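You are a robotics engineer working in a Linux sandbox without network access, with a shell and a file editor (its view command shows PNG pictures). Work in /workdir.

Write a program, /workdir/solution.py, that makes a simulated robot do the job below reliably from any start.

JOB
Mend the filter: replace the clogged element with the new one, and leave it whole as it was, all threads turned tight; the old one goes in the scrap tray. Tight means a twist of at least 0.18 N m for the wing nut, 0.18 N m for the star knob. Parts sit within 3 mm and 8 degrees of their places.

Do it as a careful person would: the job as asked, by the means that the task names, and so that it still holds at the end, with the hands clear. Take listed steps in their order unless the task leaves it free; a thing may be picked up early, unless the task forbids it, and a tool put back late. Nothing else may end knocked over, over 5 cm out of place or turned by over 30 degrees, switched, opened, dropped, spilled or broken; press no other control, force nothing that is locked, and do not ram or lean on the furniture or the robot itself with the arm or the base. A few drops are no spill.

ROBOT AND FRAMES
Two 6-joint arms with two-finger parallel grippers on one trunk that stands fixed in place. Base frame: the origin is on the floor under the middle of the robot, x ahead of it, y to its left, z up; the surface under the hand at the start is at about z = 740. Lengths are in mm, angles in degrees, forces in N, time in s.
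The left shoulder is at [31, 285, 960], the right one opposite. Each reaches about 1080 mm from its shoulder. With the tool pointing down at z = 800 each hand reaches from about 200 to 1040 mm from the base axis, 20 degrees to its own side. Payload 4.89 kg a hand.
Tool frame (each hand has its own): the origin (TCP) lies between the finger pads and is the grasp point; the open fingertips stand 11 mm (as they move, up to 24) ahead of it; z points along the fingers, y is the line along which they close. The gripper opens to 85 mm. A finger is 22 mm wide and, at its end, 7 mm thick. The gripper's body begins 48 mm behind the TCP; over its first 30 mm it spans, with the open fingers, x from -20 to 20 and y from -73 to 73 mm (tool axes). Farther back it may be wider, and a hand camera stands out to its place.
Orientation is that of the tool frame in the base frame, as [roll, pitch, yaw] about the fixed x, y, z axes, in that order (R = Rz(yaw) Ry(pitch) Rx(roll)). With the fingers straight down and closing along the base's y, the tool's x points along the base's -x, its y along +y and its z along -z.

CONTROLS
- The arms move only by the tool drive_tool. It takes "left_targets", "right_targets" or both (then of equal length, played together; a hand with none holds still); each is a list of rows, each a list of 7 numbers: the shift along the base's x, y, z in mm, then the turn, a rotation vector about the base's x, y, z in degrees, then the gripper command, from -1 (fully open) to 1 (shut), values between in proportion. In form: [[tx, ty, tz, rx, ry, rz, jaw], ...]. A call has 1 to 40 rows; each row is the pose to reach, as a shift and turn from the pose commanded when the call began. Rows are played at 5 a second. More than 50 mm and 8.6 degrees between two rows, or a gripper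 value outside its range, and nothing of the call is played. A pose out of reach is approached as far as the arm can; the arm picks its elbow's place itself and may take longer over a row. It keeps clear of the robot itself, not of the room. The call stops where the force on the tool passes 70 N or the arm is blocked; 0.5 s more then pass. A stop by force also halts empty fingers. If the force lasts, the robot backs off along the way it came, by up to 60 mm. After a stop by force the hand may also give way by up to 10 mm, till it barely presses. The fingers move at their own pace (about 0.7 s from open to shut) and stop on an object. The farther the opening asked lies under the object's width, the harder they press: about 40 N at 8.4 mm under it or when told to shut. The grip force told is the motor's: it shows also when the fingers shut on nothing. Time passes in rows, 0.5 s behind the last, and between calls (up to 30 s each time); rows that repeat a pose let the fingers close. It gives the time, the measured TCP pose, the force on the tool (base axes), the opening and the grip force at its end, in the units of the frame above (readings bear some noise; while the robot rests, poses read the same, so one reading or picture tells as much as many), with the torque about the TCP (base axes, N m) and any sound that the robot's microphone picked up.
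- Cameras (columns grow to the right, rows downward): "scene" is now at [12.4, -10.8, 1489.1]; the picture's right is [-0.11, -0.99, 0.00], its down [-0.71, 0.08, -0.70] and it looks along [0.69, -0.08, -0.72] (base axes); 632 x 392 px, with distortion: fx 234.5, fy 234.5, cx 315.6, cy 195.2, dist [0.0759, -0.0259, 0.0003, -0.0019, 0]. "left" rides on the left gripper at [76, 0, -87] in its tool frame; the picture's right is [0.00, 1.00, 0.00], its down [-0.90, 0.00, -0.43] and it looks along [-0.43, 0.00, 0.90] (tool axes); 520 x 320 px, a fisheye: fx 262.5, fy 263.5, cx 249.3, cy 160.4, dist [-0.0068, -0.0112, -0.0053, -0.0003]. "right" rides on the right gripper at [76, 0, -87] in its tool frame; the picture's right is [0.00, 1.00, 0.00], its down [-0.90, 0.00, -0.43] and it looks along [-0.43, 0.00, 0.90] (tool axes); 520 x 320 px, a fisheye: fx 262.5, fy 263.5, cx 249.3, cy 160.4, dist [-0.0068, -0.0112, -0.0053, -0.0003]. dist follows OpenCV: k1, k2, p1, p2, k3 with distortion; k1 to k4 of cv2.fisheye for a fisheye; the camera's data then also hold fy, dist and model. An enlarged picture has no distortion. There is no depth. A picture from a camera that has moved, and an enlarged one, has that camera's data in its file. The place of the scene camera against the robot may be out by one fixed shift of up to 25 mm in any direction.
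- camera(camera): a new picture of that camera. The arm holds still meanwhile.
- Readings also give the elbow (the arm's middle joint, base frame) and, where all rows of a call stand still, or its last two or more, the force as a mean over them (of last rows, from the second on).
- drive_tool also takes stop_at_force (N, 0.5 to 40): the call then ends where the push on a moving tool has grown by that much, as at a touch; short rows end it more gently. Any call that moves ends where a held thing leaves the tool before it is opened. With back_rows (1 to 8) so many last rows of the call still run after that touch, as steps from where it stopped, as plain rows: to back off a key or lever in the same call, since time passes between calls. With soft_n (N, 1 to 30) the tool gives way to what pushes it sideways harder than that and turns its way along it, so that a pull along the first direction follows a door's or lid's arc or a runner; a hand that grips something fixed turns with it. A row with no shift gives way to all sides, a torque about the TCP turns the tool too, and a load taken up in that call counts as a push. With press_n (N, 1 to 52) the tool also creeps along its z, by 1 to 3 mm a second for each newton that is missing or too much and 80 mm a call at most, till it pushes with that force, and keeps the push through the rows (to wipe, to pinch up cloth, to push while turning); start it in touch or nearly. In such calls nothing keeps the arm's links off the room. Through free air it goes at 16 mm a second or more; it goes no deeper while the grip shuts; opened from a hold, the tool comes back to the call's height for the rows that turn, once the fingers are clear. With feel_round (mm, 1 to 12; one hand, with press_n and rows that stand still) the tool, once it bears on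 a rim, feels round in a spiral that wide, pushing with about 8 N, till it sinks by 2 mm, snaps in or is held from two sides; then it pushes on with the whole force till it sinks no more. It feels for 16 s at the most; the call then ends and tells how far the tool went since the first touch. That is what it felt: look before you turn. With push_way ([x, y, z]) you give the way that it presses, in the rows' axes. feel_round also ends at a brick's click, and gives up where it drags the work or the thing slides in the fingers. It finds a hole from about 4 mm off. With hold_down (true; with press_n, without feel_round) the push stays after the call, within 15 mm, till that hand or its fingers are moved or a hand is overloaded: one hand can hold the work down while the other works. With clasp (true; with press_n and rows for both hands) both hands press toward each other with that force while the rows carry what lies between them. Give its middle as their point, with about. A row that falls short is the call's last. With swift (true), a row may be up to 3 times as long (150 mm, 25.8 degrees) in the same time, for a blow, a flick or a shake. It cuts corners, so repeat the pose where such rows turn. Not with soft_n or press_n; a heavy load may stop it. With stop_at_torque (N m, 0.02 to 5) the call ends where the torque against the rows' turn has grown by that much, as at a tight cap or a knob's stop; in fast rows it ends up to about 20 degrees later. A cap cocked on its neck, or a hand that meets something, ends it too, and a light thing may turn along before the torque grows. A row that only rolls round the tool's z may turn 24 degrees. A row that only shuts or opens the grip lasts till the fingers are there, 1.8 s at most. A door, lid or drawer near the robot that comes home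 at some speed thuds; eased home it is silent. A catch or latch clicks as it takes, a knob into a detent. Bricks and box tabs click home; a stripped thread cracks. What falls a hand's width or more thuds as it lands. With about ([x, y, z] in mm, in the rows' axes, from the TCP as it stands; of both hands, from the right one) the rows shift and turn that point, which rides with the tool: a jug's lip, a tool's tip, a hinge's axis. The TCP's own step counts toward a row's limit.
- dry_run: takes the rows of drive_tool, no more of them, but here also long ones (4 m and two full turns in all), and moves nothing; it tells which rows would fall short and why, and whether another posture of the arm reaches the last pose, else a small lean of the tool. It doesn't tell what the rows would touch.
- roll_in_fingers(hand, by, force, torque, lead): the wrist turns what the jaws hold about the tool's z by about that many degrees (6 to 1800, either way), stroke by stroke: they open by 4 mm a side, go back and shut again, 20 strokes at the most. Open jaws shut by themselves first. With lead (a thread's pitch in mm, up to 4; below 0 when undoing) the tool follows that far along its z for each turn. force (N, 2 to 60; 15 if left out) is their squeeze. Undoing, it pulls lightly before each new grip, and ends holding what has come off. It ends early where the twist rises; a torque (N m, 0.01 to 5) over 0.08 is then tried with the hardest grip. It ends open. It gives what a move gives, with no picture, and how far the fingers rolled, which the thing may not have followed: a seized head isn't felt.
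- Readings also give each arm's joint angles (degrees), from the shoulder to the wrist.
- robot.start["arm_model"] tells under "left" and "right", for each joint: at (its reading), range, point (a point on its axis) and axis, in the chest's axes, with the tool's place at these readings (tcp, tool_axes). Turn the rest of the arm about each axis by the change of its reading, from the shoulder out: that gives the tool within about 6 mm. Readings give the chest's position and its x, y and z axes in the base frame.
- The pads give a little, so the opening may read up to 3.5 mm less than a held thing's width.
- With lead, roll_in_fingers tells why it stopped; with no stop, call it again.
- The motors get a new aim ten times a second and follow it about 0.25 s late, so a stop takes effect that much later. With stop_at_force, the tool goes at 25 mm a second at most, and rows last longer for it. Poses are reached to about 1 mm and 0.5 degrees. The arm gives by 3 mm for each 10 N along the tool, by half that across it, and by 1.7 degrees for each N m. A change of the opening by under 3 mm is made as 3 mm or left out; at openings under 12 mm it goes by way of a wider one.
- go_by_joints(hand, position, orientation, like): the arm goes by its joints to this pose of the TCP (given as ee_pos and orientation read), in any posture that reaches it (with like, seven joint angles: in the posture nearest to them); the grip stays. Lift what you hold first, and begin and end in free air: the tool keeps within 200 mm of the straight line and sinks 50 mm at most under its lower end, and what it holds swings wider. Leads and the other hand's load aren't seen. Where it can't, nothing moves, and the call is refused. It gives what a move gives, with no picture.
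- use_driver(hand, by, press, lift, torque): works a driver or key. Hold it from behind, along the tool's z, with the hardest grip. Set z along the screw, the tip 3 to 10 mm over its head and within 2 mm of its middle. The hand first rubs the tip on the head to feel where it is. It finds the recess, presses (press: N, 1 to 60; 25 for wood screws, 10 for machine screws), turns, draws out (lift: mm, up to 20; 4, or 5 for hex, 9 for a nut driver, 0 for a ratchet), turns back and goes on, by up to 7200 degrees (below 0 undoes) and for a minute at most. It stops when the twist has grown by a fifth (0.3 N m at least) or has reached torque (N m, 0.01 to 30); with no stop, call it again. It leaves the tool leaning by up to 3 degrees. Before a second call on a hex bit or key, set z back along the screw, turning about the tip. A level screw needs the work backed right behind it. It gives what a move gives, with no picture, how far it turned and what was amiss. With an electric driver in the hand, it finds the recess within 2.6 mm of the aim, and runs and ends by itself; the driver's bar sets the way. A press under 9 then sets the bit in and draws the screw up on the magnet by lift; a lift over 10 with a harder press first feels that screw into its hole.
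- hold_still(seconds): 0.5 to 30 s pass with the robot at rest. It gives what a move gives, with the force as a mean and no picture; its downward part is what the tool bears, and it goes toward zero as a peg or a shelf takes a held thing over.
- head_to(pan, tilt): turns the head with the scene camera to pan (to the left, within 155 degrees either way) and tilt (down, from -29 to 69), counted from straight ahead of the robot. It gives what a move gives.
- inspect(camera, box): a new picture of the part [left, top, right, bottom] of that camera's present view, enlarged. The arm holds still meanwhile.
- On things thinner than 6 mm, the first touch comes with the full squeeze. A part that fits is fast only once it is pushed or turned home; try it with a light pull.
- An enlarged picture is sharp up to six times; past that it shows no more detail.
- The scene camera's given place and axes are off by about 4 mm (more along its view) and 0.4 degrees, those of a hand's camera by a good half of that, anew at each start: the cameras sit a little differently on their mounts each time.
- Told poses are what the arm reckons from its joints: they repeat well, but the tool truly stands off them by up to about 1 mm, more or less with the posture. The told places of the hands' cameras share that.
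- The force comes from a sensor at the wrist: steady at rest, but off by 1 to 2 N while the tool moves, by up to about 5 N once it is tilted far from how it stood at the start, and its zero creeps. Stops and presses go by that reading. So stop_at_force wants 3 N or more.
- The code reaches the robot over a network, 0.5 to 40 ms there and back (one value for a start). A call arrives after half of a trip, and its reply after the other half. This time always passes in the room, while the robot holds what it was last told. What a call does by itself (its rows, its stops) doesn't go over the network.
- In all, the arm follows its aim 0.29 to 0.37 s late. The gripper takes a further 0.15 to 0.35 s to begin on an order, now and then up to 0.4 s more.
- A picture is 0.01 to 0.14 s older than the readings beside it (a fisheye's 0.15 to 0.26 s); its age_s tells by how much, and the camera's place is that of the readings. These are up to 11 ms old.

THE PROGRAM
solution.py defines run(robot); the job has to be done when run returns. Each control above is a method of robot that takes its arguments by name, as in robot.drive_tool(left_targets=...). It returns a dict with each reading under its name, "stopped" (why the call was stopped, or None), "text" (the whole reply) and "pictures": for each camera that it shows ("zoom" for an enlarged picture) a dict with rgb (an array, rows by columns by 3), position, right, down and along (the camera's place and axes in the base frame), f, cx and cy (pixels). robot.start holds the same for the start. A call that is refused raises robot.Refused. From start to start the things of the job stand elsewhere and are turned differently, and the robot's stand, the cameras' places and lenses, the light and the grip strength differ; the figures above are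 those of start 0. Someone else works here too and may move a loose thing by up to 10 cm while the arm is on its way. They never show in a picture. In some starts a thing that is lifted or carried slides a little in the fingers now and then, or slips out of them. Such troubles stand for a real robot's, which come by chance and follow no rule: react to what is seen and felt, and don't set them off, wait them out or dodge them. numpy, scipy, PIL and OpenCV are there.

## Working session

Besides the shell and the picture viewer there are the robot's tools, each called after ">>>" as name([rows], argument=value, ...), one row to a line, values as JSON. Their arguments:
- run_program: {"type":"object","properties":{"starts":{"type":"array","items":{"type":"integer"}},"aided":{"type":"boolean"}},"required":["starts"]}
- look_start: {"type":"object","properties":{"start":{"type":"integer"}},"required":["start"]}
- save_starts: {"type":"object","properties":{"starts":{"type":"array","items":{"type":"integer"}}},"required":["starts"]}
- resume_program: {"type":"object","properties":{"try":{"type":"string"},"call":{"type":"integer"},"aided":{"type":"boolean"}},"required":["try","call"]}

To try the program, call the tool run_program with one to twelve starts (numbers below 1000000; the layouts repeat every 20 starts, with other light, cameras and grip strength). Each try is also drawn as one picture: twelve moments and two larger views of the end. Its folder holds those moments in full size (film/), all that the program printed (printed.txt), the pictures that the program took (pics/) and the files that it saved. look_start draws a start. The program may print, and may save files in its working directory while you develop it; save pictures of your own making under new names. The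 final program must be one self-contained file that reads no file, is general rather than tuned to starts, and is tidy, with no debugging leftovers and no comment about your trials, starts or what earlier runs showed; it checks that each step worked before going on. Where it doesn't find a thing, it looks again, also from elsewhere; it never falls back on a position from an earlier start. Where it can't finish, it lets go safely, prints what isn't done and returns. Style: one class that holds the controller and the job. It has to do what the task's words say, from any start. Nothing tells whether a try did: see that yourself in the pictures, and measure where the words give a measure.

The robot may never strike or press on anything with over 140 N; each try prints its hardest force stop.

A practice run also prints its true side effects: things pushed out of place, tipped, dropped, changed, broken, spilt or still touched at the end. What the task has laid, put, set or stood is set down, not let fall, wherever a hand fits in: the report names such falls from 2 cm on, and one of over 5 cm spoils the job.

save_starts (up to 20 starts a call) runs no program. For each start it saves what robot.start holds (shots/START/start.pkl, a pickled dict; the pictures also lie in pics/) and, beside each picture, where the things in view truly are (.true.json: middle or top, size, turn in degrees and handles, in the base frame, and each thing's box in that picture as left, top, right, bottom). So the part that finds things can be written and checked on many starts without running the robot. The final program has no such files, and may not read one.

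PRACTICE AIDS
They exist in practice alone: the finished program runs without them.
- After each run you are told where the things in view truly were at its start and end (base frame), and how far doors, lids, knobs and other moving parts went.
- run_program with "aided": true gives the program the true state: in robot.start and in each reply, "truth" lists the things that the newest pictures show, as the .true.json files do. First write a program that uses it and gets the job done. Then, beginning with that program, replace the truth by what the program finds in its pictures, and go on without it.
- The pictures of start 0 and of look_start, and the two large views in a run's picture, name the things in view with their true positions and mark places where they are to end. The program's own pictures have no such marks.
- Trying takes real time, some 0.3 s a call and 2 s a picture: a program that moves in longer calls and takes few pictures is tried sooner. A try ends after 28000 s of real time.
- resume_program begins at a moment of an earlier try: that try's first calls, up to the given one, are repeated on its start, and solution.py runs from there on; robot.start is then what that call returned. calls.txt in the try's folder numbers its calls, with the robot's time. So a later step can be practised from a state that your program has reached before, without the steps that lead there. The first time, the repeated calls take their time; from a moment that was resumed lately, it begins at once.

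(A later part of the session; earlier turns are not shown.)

View /workdir/runs/015_start14/film.png

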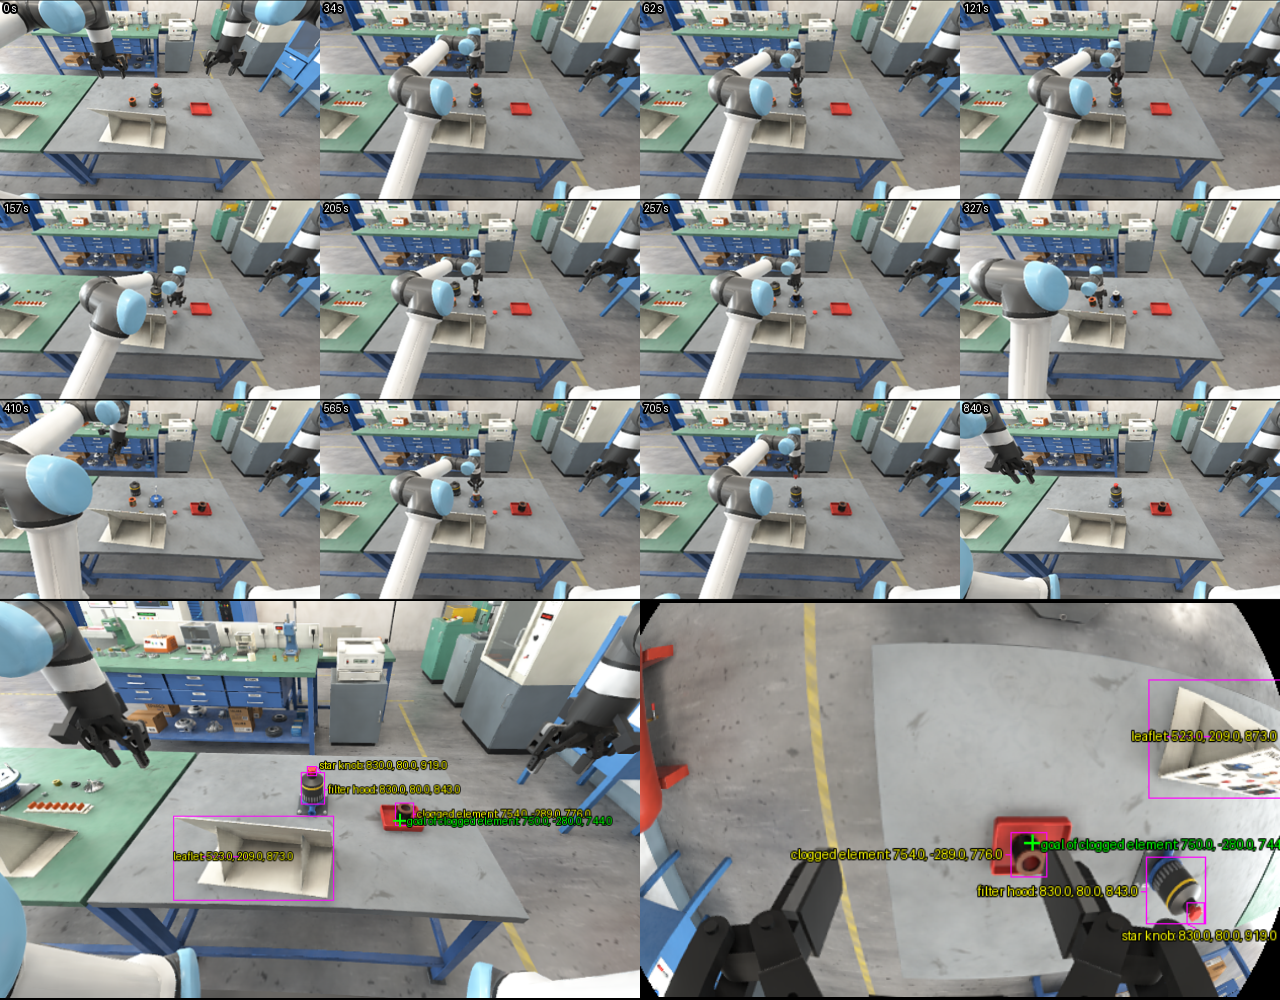

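```bash
cd /workdir && cat src/a_vision.py src/b_things.py
```

```text
"""Mend the filter: take it apart, scrap the clogged element, fit the new one and screw it together.

Lengths are in mm and angles in degrees. A pose is a 4 x 4 matrix in the base frame; a part's origin is
the middle of its foot. An aim is a tool pose as (x, y, z, yaw, lean): at yaw and lean 0 the fingers
point down with the camera on the robot's side, and a lean tips the hand's body away from its camera.
"""

import itertools
import math
from types import SimpleNamespace

import cv2
import numpy as np
from scipy.optimize import least_squares
from scipy.spatial import cKDTree
from scipy.spatial.transform import Rotation

UP = np.array([0.0, 0.0, 1.0])
TIP = 24.0  # the fingertips, ahead of the TCP


# ---------------------------------------------------------------- poses

def turn(axes, degrees):
    return Rotation.from_euler(axes, degrees, degrees=True).as_matrix()


def pose_of(position, rotation=np.eye(3)):
    pose = np.zeros(np.broadcast_shapes(np.shape(position)[:-1], rotation.shape[:-2]) + (4, 4))
    pose[..., :3, :3], pose[..., :3, 3], pose[..., 3, 3] = rotation, position, 1
    return pose


def placed(pose, points):
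    """Points of a thing's own frame, for one pose of it or for each of many."""
    origin = pose[:3, 3] if pose.ndim == 2 else pose[:, None, :3, 3]
    return points @ np.swapaxes(pose[..., :3, :3], -1, -2) + origin


def tool_pose(aim):
    aim = np.asarray(aim, float)
    return pose_of(aim[..., :3], turn("yz", aim[..., [4, 3]]) * [-1, 1, -1])


def aim_with(aim, z=None, yaw=None):
    return np.array([aim[0], aim[1], aim[2] if z is None else z, aim[3] if yaw is None else yaw, aim[4]])


def aim_for(grip, place, yaw):
    """The aim at which a part stands upright on a place, if grip is its pose in the tool frame."""
    aim = np.array([0, 0, 0, yaw, math.degrees(math.atan2(grip[0, 2], -grip[2, 2]))])
    aim[:3] = place - placed(tool_pose(aim), grip[:3, 3])
    return aim


def steps_between(a, b, shift=45.0, swing=7.5):
    count = math.ceil(max(1, math.dist(a[:3], b[:3]) / shift, math.dist(a[3:], b[3:]) / swing))
    return a + np.outer(np.arange(1, count + 1) / count, b - a)


def wrap(angle, period=360):
    return (angle + period / 2) % period - period / 2


def heading(pose):
    return math.degrees(math.atan2(-pose[0, 1], pose[1, 1]))


def apart(a, b):
    return math.dist(a[:2], b[:2])


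def ring(radius, z, count):
    angle = np.linspace(0, 2 * np.pi, count, endpoint=False)
    return np.stack([radius * np.cos(angle), radius * np.sin(angle), np.full(count, float(z))], -1)


def grid(centre, reach, step):
    offsets = np.arange(-reach, reach + 1e-6, step)
    return np.stack(np.meshgrid(offsets, offsets, [0.0], indexing="ij"), -1)[:, :, 0] + centre


# ---------------------------------------------------------------- shapes

def edges_along(corners, spacing):
    """Pairs of close points along a line of straight edges: a point, and which way the edge runs."""
    pairs = []
    for a, b in zip(np.array(corners[:-1], float), np.array(corners[1:], float)):
        length = np.linalg.norm(b - a)
        count = max(1, round(length / spacing))
        points = a + np.outer((np.arange(count) + 0.5) / count, b - a)
        pairs.append(np.stack([points, points + 0.2 * (b - a) / length], 1))
    return np.concatenate(pairs)


def lobe_depth(points, lobes):
    """How far a star's six lobes stand out from its mean radius at these points."""
    x, y, z = np.moveaxis(points, -1, 0)
    return lobes * np.cos(6 * np.arctan2(y, x)) * (np.hypot(x, y) > 11)


def section_image(corners):
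    """A shape's section, drawn a little thin at ten pixels to the millimetre."""
    image = cv2.fillPoly(np.zeros((1300, 500), np.uint8), [np.int32(np.array(corners) * 10 + 5)], 1)
    return cv2.erode(image, np.ones((3, 3), np.uint8))


def turned_shape(profile, rims, lobes=0.0, wing=None):
    """A part turned from a profile of (radius, height), with the rims on it that show as edges."""
    radius, height = np.max(profile + (wing or []), 0) + [lobes, 0]
    edges = []
    for r, z in rims:
        points = ring(r, z, round(8 * math.sqrt(r) * (1.5 if lobes else 1)))
        pairs = np.stack([points, points @ turn("z", 1).T], 1)
        edges.append(pairs + pairs * [1, 1, 0] * lobe_depth(pairs, lobes)[..., None] / r)
    for side in (-1, 1) if wing else ():
        edges += [edges_along([(side * r, y, z) for r, z in wing], 2.5) for y in (-2, 2)]
        edges += [edges_along([(side * r, -2, z), (side * r, 2, z)], 2) for r, z in wing[1:-1]]
    walls = [(a, b) for a, b in zip(profile, profile[1:]) if b[1] - a[1] > 5 and not (lobes and a[0] > 11)]
    skin = edges_along([(r, 0, z) for r, z in profile + (wing or [])], 12)[:, 0]
    cloud = np.concatenate([ring(r + lobes, z, 3 + int(r / 2)) for r, _, z in skin])
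    return SimpleNamespace(edges=np.concatenate(edges), walls=walls, lobes=lobes, radius=radius, height=height,
                           body=section_image(profile), wing=section_image(wing) if wing else None,
                           middle=UP * height / 2, size=math.hypot(radius, height / 2), cloud=cloud)


def flat_shape(lines, faces, spacing):
    """A thing given by lines of straight edges, and by faces as (corner, side, other side)."""
    cloud = np.concatenate([[np.add(corner, np.multiply(a, u) + np.multiply(b, v))
                             for u in np.linspace(0, 1, 2 + int(np.linalg.norm(a) / 14))
                             for v in np.linspace(0, 1, 2 + int(np.linalg.norm(b) / 14))]
                            for corner, a, b in faces])
    radius, height = np.hypot(cloud[:, 0], cloud[:, 1]).max(), cloud[:, 2].max()
    return SimpleNamespace(edges=np.concatenate([edges_along(line, spacing) for line in lines]), body=None,
                           radius=radius, height=height, middle=UP * height / 2,
                           size=math.hypot(radius, height / 2), cloud=cloud)


def inside(shape, points):
    def within(section, r):
        return section[np.clip(points[..., 2] * 10 + 5.5, 0, 1299).astype(int),
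                       np.clip(r * 10 + 5.5, 0, 499).astype(int)] > 0

    solid = within(shape.body, np.hypot(points[..., 0], points[..., 1]) - lobe_depth(points, shape.lobes))
    if shape.wing is not None:
        solid |= within(shape.wing, abs(points[..., 0])) & (abs(points[..., 1]) < 1.85)
    return solid


def outline(shape, eye):
    """The edges and the sides of a shape that are seen from a point in its own frame."""
    if shape.body is None:
        return shape.edges
    edges = [shape.edges]
    for (r0, z0), (r1, z1) in shape.walls:
        cosine = (r0 + (r1 - r0) / (z1 - z0) * (eye[2] - z0)) / max(math.hypot(*eye[:2]), 1e-6)
        for side in (-1, 1) if abs(cosine) < 1 else ():
            way = turn("z", math.degrees(math.atan2(eye[1], eye[0]) + side * math.acos(cosine)))[:, 0]
            edges.append(edges_along([way * r0 + UP * z0, way * r1 + UP * z1], 3 + r0 / 8))
    edges = np.concatenate(edges)
    rays = eye - edges[:, 0]
    rays /= np.linalg.norm(rays, axis=1, keepdims=True)
    steps = np.geomspace(0.8, 2 * shape.size, 50)
    return edges[~inside(shape, edges[:, :1] + steps[:, None] * rays[:, None]).any(1)]


# ---------------------------------------------------------------- pictures

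def project(pic, points):
    """Pixels of base-frame points; far outside the picture for points behind the camera."""
    axes = np.array([pic["right"], pic["down"], pic["along"]], np.float32)
    x, y, z = np.moveaxis((points - pic["position"]).astype(np.float32) @ axes.T, -1, 0)
    r = np.maximum(np.hypot(x, y), 1e-6)
    k = [float(v) for v in pic.get("dist", [])]
    if pic.get("model") == "fisheye":
        angle = np.arctan2(r, z)
        a2 = np.minimum(angle * angle, 1.5)
        gain = angle * (1 + a2 * (k[0] + a2 * (k[1] + a2 * (k[2] + a2 * k[3])))) / r
    else:
        gain = 1 / np.maximum(z, 1e-3 * r)
        if k:
            r2 = np.minimum((r * gain) ** 2, 3.0)
            gain = gain * (1 + r2 * (k[0] + r2 * k[1]))
    return np.stack([pic["cx"] + pic["f"] * gain * x, pic["cy"] + pic.get("fy", pic["f"]) * gain * y], -1)


def moved(pic, change):
    """A picture whose camera's place is changed by a rigid motion."""
    axes = {name: change[:3, :3] @ pic[name] for name in ("right", "down", "along")}
    return dict(pic, position=placed(change, pic["position"]), **axes)


def sample(image, pixels):
    """Bilinear values of an image at pixels of any shape; zero outside."""
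    flat = np.clip(pixels.reshape(-1, 2), -9, 9999).astype(np.float32)
    count = len(flat)
    values = cv2.remap(image, np.resize(flat, (-(-count // 512), 512, 2)), None, cv2.INTER_LINEAR)
    return values.reshape((-1,) + image.shape[2:])[:count].reshape(pixels.shape[:-1] + image.shape[2:])


def in_view(pic, points):
    """Whether points lie in the picture and clear of the fingers of the hand that took it."""
    pixels = project(pic, points)
    seen = ((pixels > 2) & (pixels < np.array(pic["rgb"].shape[1::-1]) - 3)).all(-1)
    if "tool" in pic:
        to_tool = np.linalg.inv(pic["tool"])
        eye = placed(to_tool, pic["position"])
        rays = placed(to_tool, points) - eye
        length = np.linalg.norm(rays, axis=-1, keepdims=True)
        steps = np.arange(60, 180, 3.0)
        x, y, z = np.moveaxis(eye + (rays / length)[..., None, :] * steps[:, None], -1, 0)
        depth = abs(y) - pic["opening"] / 2
        finger = (abs(x) < np.where(z < -18, 20, 12)) & (z < TIP) & (depth < 10 + TIP - z)
        seen &= ~(finger & ((depth > 0.3) | (z < -45)) & (steps < length - 1)).any(-1)
    return seen


def edge_strength(pic, blur, pixels, normals):
    """How much more the picture changes along the normals than square to them."""
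    if ("edges", blur) not in pic:
        level = cv2.GaussianBlur(np.sqrt(pic["rgb"].astype(np.float32) / 255 + 0.02), (0, 0), blur)
        gx = cv2.Sobel(level, cv2.CV_32F, 1, 0, scale=blur / 8)
        gy = cv2.Sobel(level, cv2.CV_32F, 0, 1, scale=blur / 8)
        pic["edges", blur] = np.dstack([(gx * gx).mean(2), (gx * gy).mean(2), (gy * gy).mean(2)])
    xx, xy, yy = np.moveaxis(sample(pic["edges", blur], pixels), -1, 0)
    nx, ny = normals[..., 0], normals[..., 1]
    normal = xx * nx * nx + 2 * xy * nx * ny + yy * ny * ny
    return np.sqrt(np.maximum(normal - 3 * (xx + yy - normal), 0))


def across(pic, edges):
    """Pixels of edge points, and the edges' unit normals in the picture."""
    pixels = project(pic, edges)
    along = pixels[..., 1, :] - pixels[..., 0, :]
    along /= np.maximum(np.hypot(along[..., :1], along[..., 1:]), 1e-9)
    return pixels[..., 0, :], along[..., ::-1] * np.float32([-1, 1])


def edge_score(pic, blur, edges):
    """From 0 to 1: how well the picture shows these edges."""
    strength = edge_strength(pic, blur, *across(pic, edges))
    return (strength / (strength + 0.012)).mean(-1)


def nearest_edges(pic, pixels, normals, reach):
    """How far along each normal the next edge of the picture lies, and how clear it is."""
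    offsets = np.arange(-reach, reach + 0.1, 0.5)
    strength = edge_strength(pic, 1.2, pixels[:, None] + offsets[:, None] * normals[:, None], normals[:, None])
    before, here, after = strength[:, :-2], strength[:, 1:-1], strength[:, 2:]
    clear = here / (here + 0.012) * (here >= before) * (here > after) * np.exp(-(offsets[1:-1] / reach) ** 2)
    peak = offsets[1:-1] + np.clip(0.25 * (before - after) / np.minimum(before - 2 * here + after, -1e-9), -0.3, 0.3)
    best = np.arange(len(pixels)), clear.argmax(1)
    return peak[best], clear[best]


def seen_edges(pic, shape, pose):
    edges = outline(shape, placed(np.linalg.inv(pose), pic["position"]))
    return edges[in_view(pic, placed(pose, edges[:, 0]))]


def nudged(shape, pose, axes, change):
    """Poses shifted along the axes, and turned about them through the shape's middle."""
    middle = placed(pose, shape.middle)
    rotation = Rotation.from_rotvec(change[..., 3:] @ axes.T, degrees=True).as_matrix()
    return pose_of(middle + change[..., :3] @ axes.T + rotation @ (pose[:3, 3] - middle), rotation @ pose[:3, :3])


def rough_fit(pic, shape, guess, spread, axes):
    """Breeds poses round a guess in ever sharper views; gives the best with its score."""
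    edges = seen_edges(pic, shape, guess)
    if len(edges) < 20:
        return guess, 0.0
    points = edges[np.linspace(0, len(edges) - 1, min(len(edges), 110)).astype(int)].reshape(-1, 3)
    size = pic["f"] * shape.size / np.linalg.norm(placed(guess, shape.middle) - pic["position"])
    rng = np.random.default_rng(0)
    crowd = rng.uniform(-1, 1, (1500, 6)) * spread * np.sqrt(rng.random((1500, 1)))
    for blur in np.repeat(np.maximum(1.2, np.round(size / np.array([18, 30, 50, 90]))), 2):
        poses = nudged(shape, guess, axes, crowd)
        scores = edge_score(pic, blur, placed(poses, points).reshape(len(crowd), -1, 2, 3))
        order = np.argsort(-scores)[:30]
        a, b, c = crowd[order][rng.integers(30, size=(3, 400))]
        brood = a + 0.5 * (b - c) + rng.normal(size=a.shape) * spread * blur / size
        crowd = np.vstack([crowd[order], np.clip(brood, -1.3 * spread, 1.3 * spread)])
    return poses[order[0]], scores[order[0]]


def fine_fit(pic, shape, pose, spread, axes):
    """Draws a shape's edges onto the nearest ones of the picture; gives the pose and its score."""
    free = np.eye(6)[spread > 0]
    for reach in (5, 4, 3, 2):
        edges = seen_edges(pic, shape, pose)
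        if len(edges) < 20:
            return pose, 0.0
        pixels, normals = across(pic, placed(pose, edges))
        offsets, clear = nearest_edges(pic, pixels, normals, reach)
        slopes = np.stack([((project(pic, placed(nudged(shape, pose, axes, 0.1 * way), edges[:, 0])) - pixels)
                            * normals).sum(1) / 0.1 for way in free], 1)
        change = np.zeros(len(free))
        for _ in range(5):
            weights = clear ** 2 / (1 + ((slopes @ change - offsets) / (reach / 4)) ** 2)
            change = np.linalg.solve((slopes.T * weights) @ slopes + np.diag(2 / (free @ spread) ** 2),
                                     (slopes.T * weights) @ offsets)
        pose = nudged(shape, pose, axes, change @ free)
    return pose, edge_score(pic, 1.2, placed(pose, edges))


def fit(pic, shape, guesses, spread, axes=np.eye(3)):
    """The best pose of a shape near any of the guesses, and its score from 0 to 1.

    spread says how far it may be from them: three shifts along the axes and three turns about them.
    """
    spread = np.array(spread, float)
    rough = sorted((rough_fit(pic, shape, guess, spread, axes) for guess in guesses), key=lambda r: -r[1])
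    return max((fine_fit(pic, shape, pose, spread, axes) for pose, _ in rough[:3]), key=lambda r: r[1])


# ---------------------------------------------------------------- the things

STUD = 179.0  # the stud's tip, over the bench
TRAY_FLOOR = 4.0

KNOB = turned_shape(
    [(3.3, 0), (9, 0), (9, 14), (15.5, 14), (16.46, 15.1), (16.46, 24.1), (14.73, 26), (0, 26), (0, 14), (3.3, 14)],
    [(3.3, 0), (9, 0), (16.46, 15.1), (16.46, 24.1), (14.73, 26)], lobes=1.92)
HOOD = turned_shape(
    [(0, 0), (44.8, 0), (44.8, 100), (16.9, 110), (16.9, 126), (0, 126)],
    [(44.8, 0), (45, 80), (45, 88), (44.8, 100), (16.9, 110), (16.9, 126), (3.55, 126)])
NUT = turned_shape(
    [(4.3, 0), (7.95, 0), (7.95, 10.6), (7.55, 11), (5.2, 11), (4.3, 10.1)],
    [(4.3, 0), (7.95, 0), (7.95, 10.6), (7.55, 11), (5.2, 11), (4.3, 10.1)],
    wing=[(7.9, 2.1), (16.9, 8.1), (19.4, 16), (16.9, 20), (11.9, 19), (6.4, 11)])
PLATE = turned_shape(
    [(4.7, 0), (16.5, 0), (16.5, 5), (27.8, 5), (27.8, 8.3), (10.85, 8.3), (10.85, 20.4), (4.7, 20.4)],
    [(4.7, 0), (16.5, 0), (27.8, 5), (27.8, 8.3), (10.85, 8.3), (10.85, 20.4), (4.7, 20.4)])
ELEMENT = turned_shape(
    [(17.3, 0), (28.85, 0), (28.85, 63), (27.85, 64), (18.3, 64), (17.3, 63)],
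    [(17.3, 0), (28.85, 1), (28.85, 57.3), (28.85, 63), (27.85, 64), (18.3, 64), (17.3, 63), (17.3, 58)])
HOUSING = turned_shape(
    [(0, 0), (99, 0), (99, 10), (90, 40), (4, 45), (4, STUD), (0, STUD)], [(52, 45)])
TRAY = flat_shape(
    [[(-x, -y, 30), (x, -y, 30), (x, y, 30), (-x, y, 30), (-x, -y, 30)] for x, y in ((75, 60), (71, 56))],
    [((-75, -60, 30), (150, 0, 0), (0, 120, 0))], 6)
LEAFLET = flat_shape(
    [[(-210, -96, 0), (-210, 54, 265), (210, 54, 265), (210, -96, 0),
      (-210, -96, 0), (-210, 96, 0), (210, 96, 0), (210, -96, 0)]],
    [((-210, -96, 0), (420, 0, 0), (0, 150, 265)), ((-210, 96, 0), (420, 0, 0), (0, -42, 200))]
    + [((x, -96, 0), (0, 192, 0), (0, 0, 40)) for x in (-210, 210)], 45)


def new_thing(name, shape, marks=(), period=0):
    """marks: its patches of colour as (tint, height, radius). period: the turn after which it looks the same."""
    return SimpleNamespace(name=name, shape=shape, marks=marks, period=period, pose=None, lost=False)


def new_part(name, shape, marks, seat, grip, width, opening, leans=(0,), period=0, pitch=0, travel=0):
    """seat: its foot over the bench when fitted. grip: the TCP over its foot. travel: its thread's length."""
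    part = new_thing(name, shape, marks, period)
    grips = [np.linalg.inv(tool_pose([lean / 3, 0, grip, 0, lean])) for lean in leans]
    vars(part).update(seat=seat, grips=grips, width=width, opening=opening, pitch=pitch, travel=travel)
    return part


# ---------------------------------------------------------------- searching

def ramp(value, low, high):
    return np.clip((value - low) / (high - low), 0, 1).astype(np.float32)


def tints(pic):
    """Maps from 0 to 1 of the colours that the things have, with the colour cast taken out."""
    if "tints" not in pic:
        rgb = pic["rgb"].astype(np.float32) / 255
        top, low = rgb.max(2), rgb.min(2)
        grey = (top - low < 0.25 * top) & (top > 0.15) & (top < 0.97)
        if grey.mean() > 0.02:
            cast = np.median(rgb[grey] / rgb[grey].mean(1, keepdims=True), 0)
            rgb = np.where(low[..., None] > 0.95, rgb, rgb / cast).astype(np.float32)
        hue, saturation, value = cv2.split(cv2.cvtColor(rgb, cv2.COLOR_RGB2HSV))
        hue = wrap(hue)
        vivid = ramp(saturation, 0.15, 0.33) * ramp(value, 0.1, 0.2)
        pic["tints"] = {
            "red": vivid * ramp(hue, -22, -12) * ramp(hue, 12, 7),
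            "orange": vivid * ramp(hue, 6, 11) * ramp(hue, 40, 31),
            "yellow": vivid * ramp(hue, 26, 34) * ramp(hue, 72, 62),
            "dark": ramp(value / np.percentile(value, 75), 0.75, 0.5),
        }
    return pic["tints"]


def sightings(pic, thing, centre, reach):
    """Places round a centre where a picture seems to show a thing standing, the likeliest first."""
    step = 4
    places = grid(centre, reach, step)
    likeness = 1.0
    for tint, z, radius in thing.marks:
        patch = sample(tints(pic)[tint], project(pic, places + UP * z))
        near, far = (cv2.GaussianBlur(patch, (0, 0), scale * radius / step) for scale in (0.5, 1.5))
        likeness = likeness * np.maximum(near - far, 0)
    if not thing.marks:
        likeness = np.array([edge_score(pic, 2.0, row[:, None, None] + thing.shape.edges[::4]) for row in places])
    peaks = (likeness == cv2.dilate(likeness, np.ones((13, 13)))) & (likeness > 0.1 ** max(len(thing.marks), 1))
    return places[peaks][np.argsort(-likeness[peaks])]


def stances(thing, place):
    """Upright poses of a thing at a place, turned every way that makes it look different."""
    return [pose_of(place, turn("z", yaw)) for yaw in range(0, thing.period or 1, 30)]


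def best_leaflet(pics, centre, reach, step, yaws):
    """The pose round a centre at which these pictures best show the leaflet, and its score."""
    places = grid(centre, reach, step).astype(np.float32)
    scores = np.zeros((len(yaws),) + places.shape[:2], np.float32)
    for (i, yaw), pic in itertools.product(enumerate(yaws), pics):
        score = edge_score(pic, 2.0, places[:, :, None, None] + np.float32(LEAFLET.edges @ turn("z", yaw).T))
        scores[i] += score if "tool" in pic else cv2.dilate(score, np.ones((2 * round(15 / step) + 1,) * 2))
    i, j, k = np.unravel_index(scores.argmax(), scores.shape)
    return pose_of(places[j, k], turn("z", yaws[i])), scores.max() / len(pics)
```

```bash
cd /workdir && cat src/c_arms.py && cat dev/build.py dev/harness.py dev/ed.py dev/lib.py
```

```text
# ---------------------------------------------------------------- the arms

OPEN = 85.0
ROLL = 167.0  # how far the wrist is rolled to either side
UPPER_ARM, FOREARM, WRIST, HAND = 425.0, 392.0, 100.0, 242.0
HAND_BALLS = [(0, 0, -70, 28), (0, 0, -100, 42), (0, 0, -145, 46), (0, 0, -195, 48),
              (82, 0, -103, 32), (45, 0, -118, 26), (-50, 0, -120, 28)]


def new_hand(side, start):
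    joints = start["arm_model"][side]
    tool = pose_of(start[f"{side}_ee_pos"], turn("xyz", start[f"{side}_orientation"]))
    shoulder = np.add(joints["point"][0], start["chest position"])
    hand = SimpleNamespace(
        side=side, shoulder=shoulder, rest=np.array([480, 1.07 * shoulder[1], 1190, 0, 0]),
        offset=np.subtract(joints["point"][5], joints["point"][0]) @ joints["axis"][1],
        lens=moved(start["pictures"][side], np.linalg.inv(tool)), mount=np.eye(4),
        sent=tool, opening=OPEN, hover=0.0, load=None, grip=None)
    hand.aim = aim_of(hand, tool)
    return hand


def facing(hand, points):
    """The heading of the arm's plane when its wrist is over these points."""
    x, y = np.moveaxis(points[..., :2] - hand.shoulder[:2], -1, 0)
    return np.degrees(np.arctan2(y, x) - np.arcsin(np.clip(hand.offset / np.hypot(x, y), -1, 1)))


def aim_of(hand, tool):
    ahead = facing(hand, placed(tool, -HAND * UP))
    return np.array([*tool[:3, 3], ahead + wrap(heading(tool) - ahead),
                     math.degrees(math.atan2(tool[2, 0], -tool[2, 2]))])


def arm_balls(hand, aims):
    """Middles and radii of balls that cover the arm, hand and load at each aim, and the reach left to spare."""
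    tools = tool_pose(aims)
    knuckle = tools[:, :3, 3] - HAND * tools[:, :3, 2]
    ahead = facing(hand, knuckle)
    sideways = turn("z", ahead[:, None])[:, :, 1]
    outward = np.cross(tools[:, :3, 2], sideways)
    inner = knuckle - WRIST * outward / np.linalg.norm(outward, axis=1, keepdims=True)
    wrist = inner - hand.offset * sideways
    span = np.linalg.norm(wrist - hand.shoulder, axis=1, keepdims=True)
    way = (wrist - hand.shoulder) / span
    along = (span ** 2 + UPPER_ARM ** 2 - FOREARM ** 2) / (2 * span)
    elbow = hand.shoulder + along * way + np.sqrt(np.maximum(UPPER_ARM ** 2 - along ** 2, 0)) * np.cross(way, sideways)
    links = [(hand.shoulder + hand.offset * sideways, elbow + hand.offset * sideways, 62, 8),
             (elbow, wrist, 48, 9), (wrist, inner, 54, 3), (inner, knuckle, 54, 3)]
    half = (hand.load.width if hand.load else hand.opening) / 2
    balls = HAND_BALLS + [(0, side * y, z, radius) for side in (-1, 1) for y, z, radius in
                          ((half + 4, 12, 12), (half + 7, -8, 13), (half + 12, -30, 20), (half / 2 + 30, -58, 24))]
    if hand.load:
        balls += [(*point, 3) for point in placed(hand.grip, hand.load.shape.cloud)]
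    balls = np.array(balls, float)
    middles = np.concatenate([np.linspace(a, b, count, axis=1) for a, b, _, count in links]
                             + [placed(tools, balls[:, :3])], 1)
    radii = np.concatenate([[radius] * count for _, _, radius, count in links] + [balls[:, 3]])
    spare = np.min([UPPER_ARM + FOREARM - 8 - span[:, 0], span[:, 0] - 230, 5 * (174 - abs(aims[:, 3] - ahead))], 0)
    return middles, radii, spare


def routes(start, goal):
    """Ways from one aim to another that go up, across and down; short and level ones first."""
    ways, top = [], max(start[2], goal[2])
    for lift, (z0, z1) in itertools.product(range(0, 300, 30), [(top, top), (start[2], goal[2])]):
        up, over = aim_with(start, z0 + lift), aim_with(goal, z1 + lift)
        for by in [0 * UP, *ring(120, 0, 6), *ring(240, 0, 6)]:
            bend = [(up + over) / 2 + [*by, 0, 0]] if by.any() else []
            ways.append((2 * lift + 2 * np.linalg.norm(by) + 70 * (z0 != z1), [start, up, *bend, over, goal]))
    return [way for _, way in sorted(ways, key=lambda entry: entry[0])]
import sys,glob,zlib,base64
"""build.py clean | dev [state.pkl|-] [extra.py]"""
s=''.join(open(f).read() for f in sorted(glob.glob('/workdir/src/*.py')))
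if sys.argv[1]!='clean':
    h=open('/workdir/dev/harness.py').read()
    if len(sys.argv)>2 and sys.argv[2]!='-': h=h.replace('RESUME = None','RESUME = %r'%base64.b64encode(zlib.compress(open(sys.argv[2],'rb').read())).decode())
    if len(sys.argv)>3: h+=open(sys.argv[3]).read()
    s+=h
compile(s,'solution.py','exec'); open('/workdir/solution.py','w').write(s); print(len(s.split('\n')),'lines')


# ======================= practice logging =======================
import pickle, base64, zlib, traceback, time as _time
np.set_printoptions(precision=2, suppress=True, linewidth=200)
RESUME = None
EXTRA = None
class Proxy:
    def __init__(s, r, n=0): s._r=r; s.n=n; s.truth={}; s.t=0; s.start=r.start; s.Refused=r.Refused; s._see(r.start)
    def _see(s, rep):
        s.t=rep.get('time_s', s.t)
        for t in rep.get('truth') or []: s.truth[t['name']]=dict(t, at=s.n)
    def __getattr__(s, name):
        f=getattr(s._r, name)
        def call(**k):
            s.n+=1; rep=f(**k); s._see(rep)
            extra=[l for l in rep['text'].split('\n') if not l.startswith(('left','right','chest','head pan','time_s','stopped','truth','stops so far'))]
            if name=='drive_tool' and extra: P('   NOTE', str(extra)[:200])
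            if rep.get('stopped') and 'asked' not in rep['stopped']: P('   STOP', rep['stopped'][:150])
            return rep
        return call
PX=None; FITS=[]
def P(*a): print(f'[{PX.n} {PX.t:.0f}]', *a)
_fit=fit; LAST=[]
def fit(pic, shape, guesses, spread, axes=np.eye(3)):
    r=_fit(pic, shape, guesses, spread, axes); LAST.append(round(float(r[1]),2))
    FITS.append(dict(call=PX.n, shape=[k for k,v in globals().items() if v is shape][0], guesses=guesses, spread=spread, axes=axes, pose=r[0], score=r[1],
                     pic={k:v for k,v in pic.items() if isinstance(k,str) and k not in('rgb','tints')}, truth=dict(PX.truth)))
    return r
NAMES={'hood':'filter hood','filter':'filter hood','scrap tray':'scrap'}
def err(thing, pose):
    t=PX.truth.get(NAMES.get(thing.name, thing.name))
    if t is None or pose is None: return ''
    if 'centre' not in t: return f"err {pose[:2,3]-t['top'][:2]}"
    return f"err {placed(pose, UP*t['size'][2]/2)-t['centre']} tilt {t['tilt']}" + (f" dyaw {wrap(heading(pose)-t['yaw'],thing.period):.0f}" if thing.period else '') + ('' if t['at']==PX.n else ' (old)')
class Dev(FilterMender):
    def st(s, h): return f"z {s.reading(h,'ee_pos')[2]} yaw {h.aim[3]:.0f} F {s.reading(h,'force')} Tz {s.reading(h,'wrist_torque')[2]} w {s.reading(h,'width')} g {s.reading(h,'grasp_force')}"
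    def match(s, hand, thing, guesses, spread):
        LAST.clear(); pose=FilterMender.match(s, hand, thing, guesses, spread)
        P('  match', hand.side[0], thing.name, LAST, 'NONE '+str(guesses[0][:3,3]) if pose is None else f'{pose[:3,3]} {heading(pose):.0f}', err(thing, pose)); return pose
    def check_grip(s, hand):
        LAST.clear(); g0=hand.grip; ok=FilterMender.check_grip(s, hand); g=hand.grip
        P('  grip', hand.load.name, LAST, ok, 'moved', g[:3,3]-g0[:3,3], f'lean {aim_for(g,0*UP,0)[4]:.1f} foot', (s.tool(hand)@g)[:3,3], err(hand.load, s.tool(hand)@g)); return ok
    def touch_down(s, hand, z, beyond):
        r=FilterMender.touch_down(s, hand, z, beyond); P('  touch', r, f'{hand.aim[2]-z:+.1f}', s.st(hand)); return r
    def grasp(s, hand, part, grip):
        r=FilterMender.grasp(s, hand, part, grip); P('  grasp', hand.side[0], part.name, hand.aim, s.st(hand)); return r
    def is_caught(s, hand, z, zero):
        r=FilterMender.is_caught(s, hand, z, zero); s.trace.append(f"{s.reading(hand,'force')[2]-zero:.0f}N"); return r
    def play(s, hand, aims, openings=None, **guard):
        y=hand.aim[3]; r=FilterMender.play(s, hand, aims, openings, **guard)
        if getattr(s,'screwing',0) and hand.aim[3]<y-1: s.trace.append(f"{'*' if r else ''}{y-hand.aim[3]:.0f}d:{s.reading(hand,'wrist_torque')[2]:.2f}")
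        return r
    def unscrew(s, *a):
        s.trace=[]
        try: FilterMender.unscrew(s, *a)
        finally: P('  unscrew', ' '.join(s.trace))
    def screw(s, *a):
        s.trace=[]; s.screwing=1
        try: FilterMender.screw(s, *a)
        finally: s.screwing=0; P('  screw', ' '.join(s.trace), s.st(a[0]))
    def survey(s):
        FilterMender.survey(s); L=s.leaflet.pose
        P('  main', s.main.side, 'leaflet', None if L is None else (L[:2,3], round(heading(L))))
    def calibrate(s):
        FilterMender.calibrate(s); m=s.main.mount; e=s.main.lens['position']
        P('  axis', s.axis, 'mount', placed(m,e)-e, Rotation.from_matrix(m[:3,:3]).as_rotvec(degrees=True))
    def persist(s, action, *args):
        s.count=getattr(s,'count',-1)+1
        if RESUME and s.count<s.skip: return True
        d={k:v for k,v in vars(s).items() if k not in('robot','views','fresh','readings')}
        shapes={id(v):k for k,v in globals().items() if isinstance(v,SimpleNamespace)}
        import copy; 
        things=[dict(vars(t),shape=None) for t in s.things]
        hands=[dict(vars(h),load=None,lens=dict(h.lens,rgb=h.lens['rgb'].shape)) for h in s.hands]
        pickle.dump(dict(things=things,hands=hands,axis=s.axis,main=s.main and s.main.side,skip=s.count,call=PX.n),open(f'state_{PX.n}.pkl','wb'))
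        P('STEP', action.__name__, *[a.name for a in args])
        try: return FilterMender.persist(s, action, *args)
        finally: pickle.dump(FITS, open('fits.pkl','wb'))
def run(robot):
    global PX
    if RESUME:
        d=pickle.loads(zlib.decompress(base64.b64decode(RESUME))); PX=Proxy(robot,d['call'])
        hands=[SimpleNamespace(**h) for h in d['hands']]
        for h in hands: h.lens['rgb']=np.zeros(h.lens['rgb'],np.uint8)
        it=iter(hands); globals()['new_hand']=lambda *a: next(it)
        PX.start=dict(robot.hold_still(seconds=0.5),pictures={'scene':{}}); PX.n+=1
        m=Dev(PX); m.skip=d['skip']; m.axis=d['axis']; m.main=next((h for h in hands if h.side==d['main']),None)
        for t,v in zip(m.things,d['things']): t.pose,t.lost=v['pose'],v['lost']
    else:
        PX=Proxy(robot); m=Dev(PX)
    if EXTRA: EXTRA(m)
    else: m.run()
    P('END')
def sub(f,a,b,n=1):
    f='/workdir/src/'+f if '/' not in f else f
    s=open(f).read(); assert s.count(a)>=1,(f,a); assert n==0 or s.count(a)==1,('many',a); open(f,'w').write(s.replace(a,b))
def cut(f,a,b,new):
    f='/workdir/src/'+f if '/' not in f else f
    s=open(f).read(); i=s.index(a); j=s.index(b,i) if b else len(s); open(f,'w').write(s[:i]+new+s[j:])
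A,B,C,D='a_vision.py','b_things.py','c_arms.py','d_job.py'
import sys,glob,time; sys.path.insert(0,'/workdir/dev')
from util import *
def module(files=None):
    G={'__name__':'sol'}
    files=files or sorted(f for f in glob.glob('/workdir/src/*.py'))
    exec(compile(''.join(open(f).read() for f in files),'sol','exec'),G)
    from types import SimpleNamespace
    return SimpleNamespace(**G),G
np.set_printoptions(precision=2,suppress=True,linewidth=170)
```

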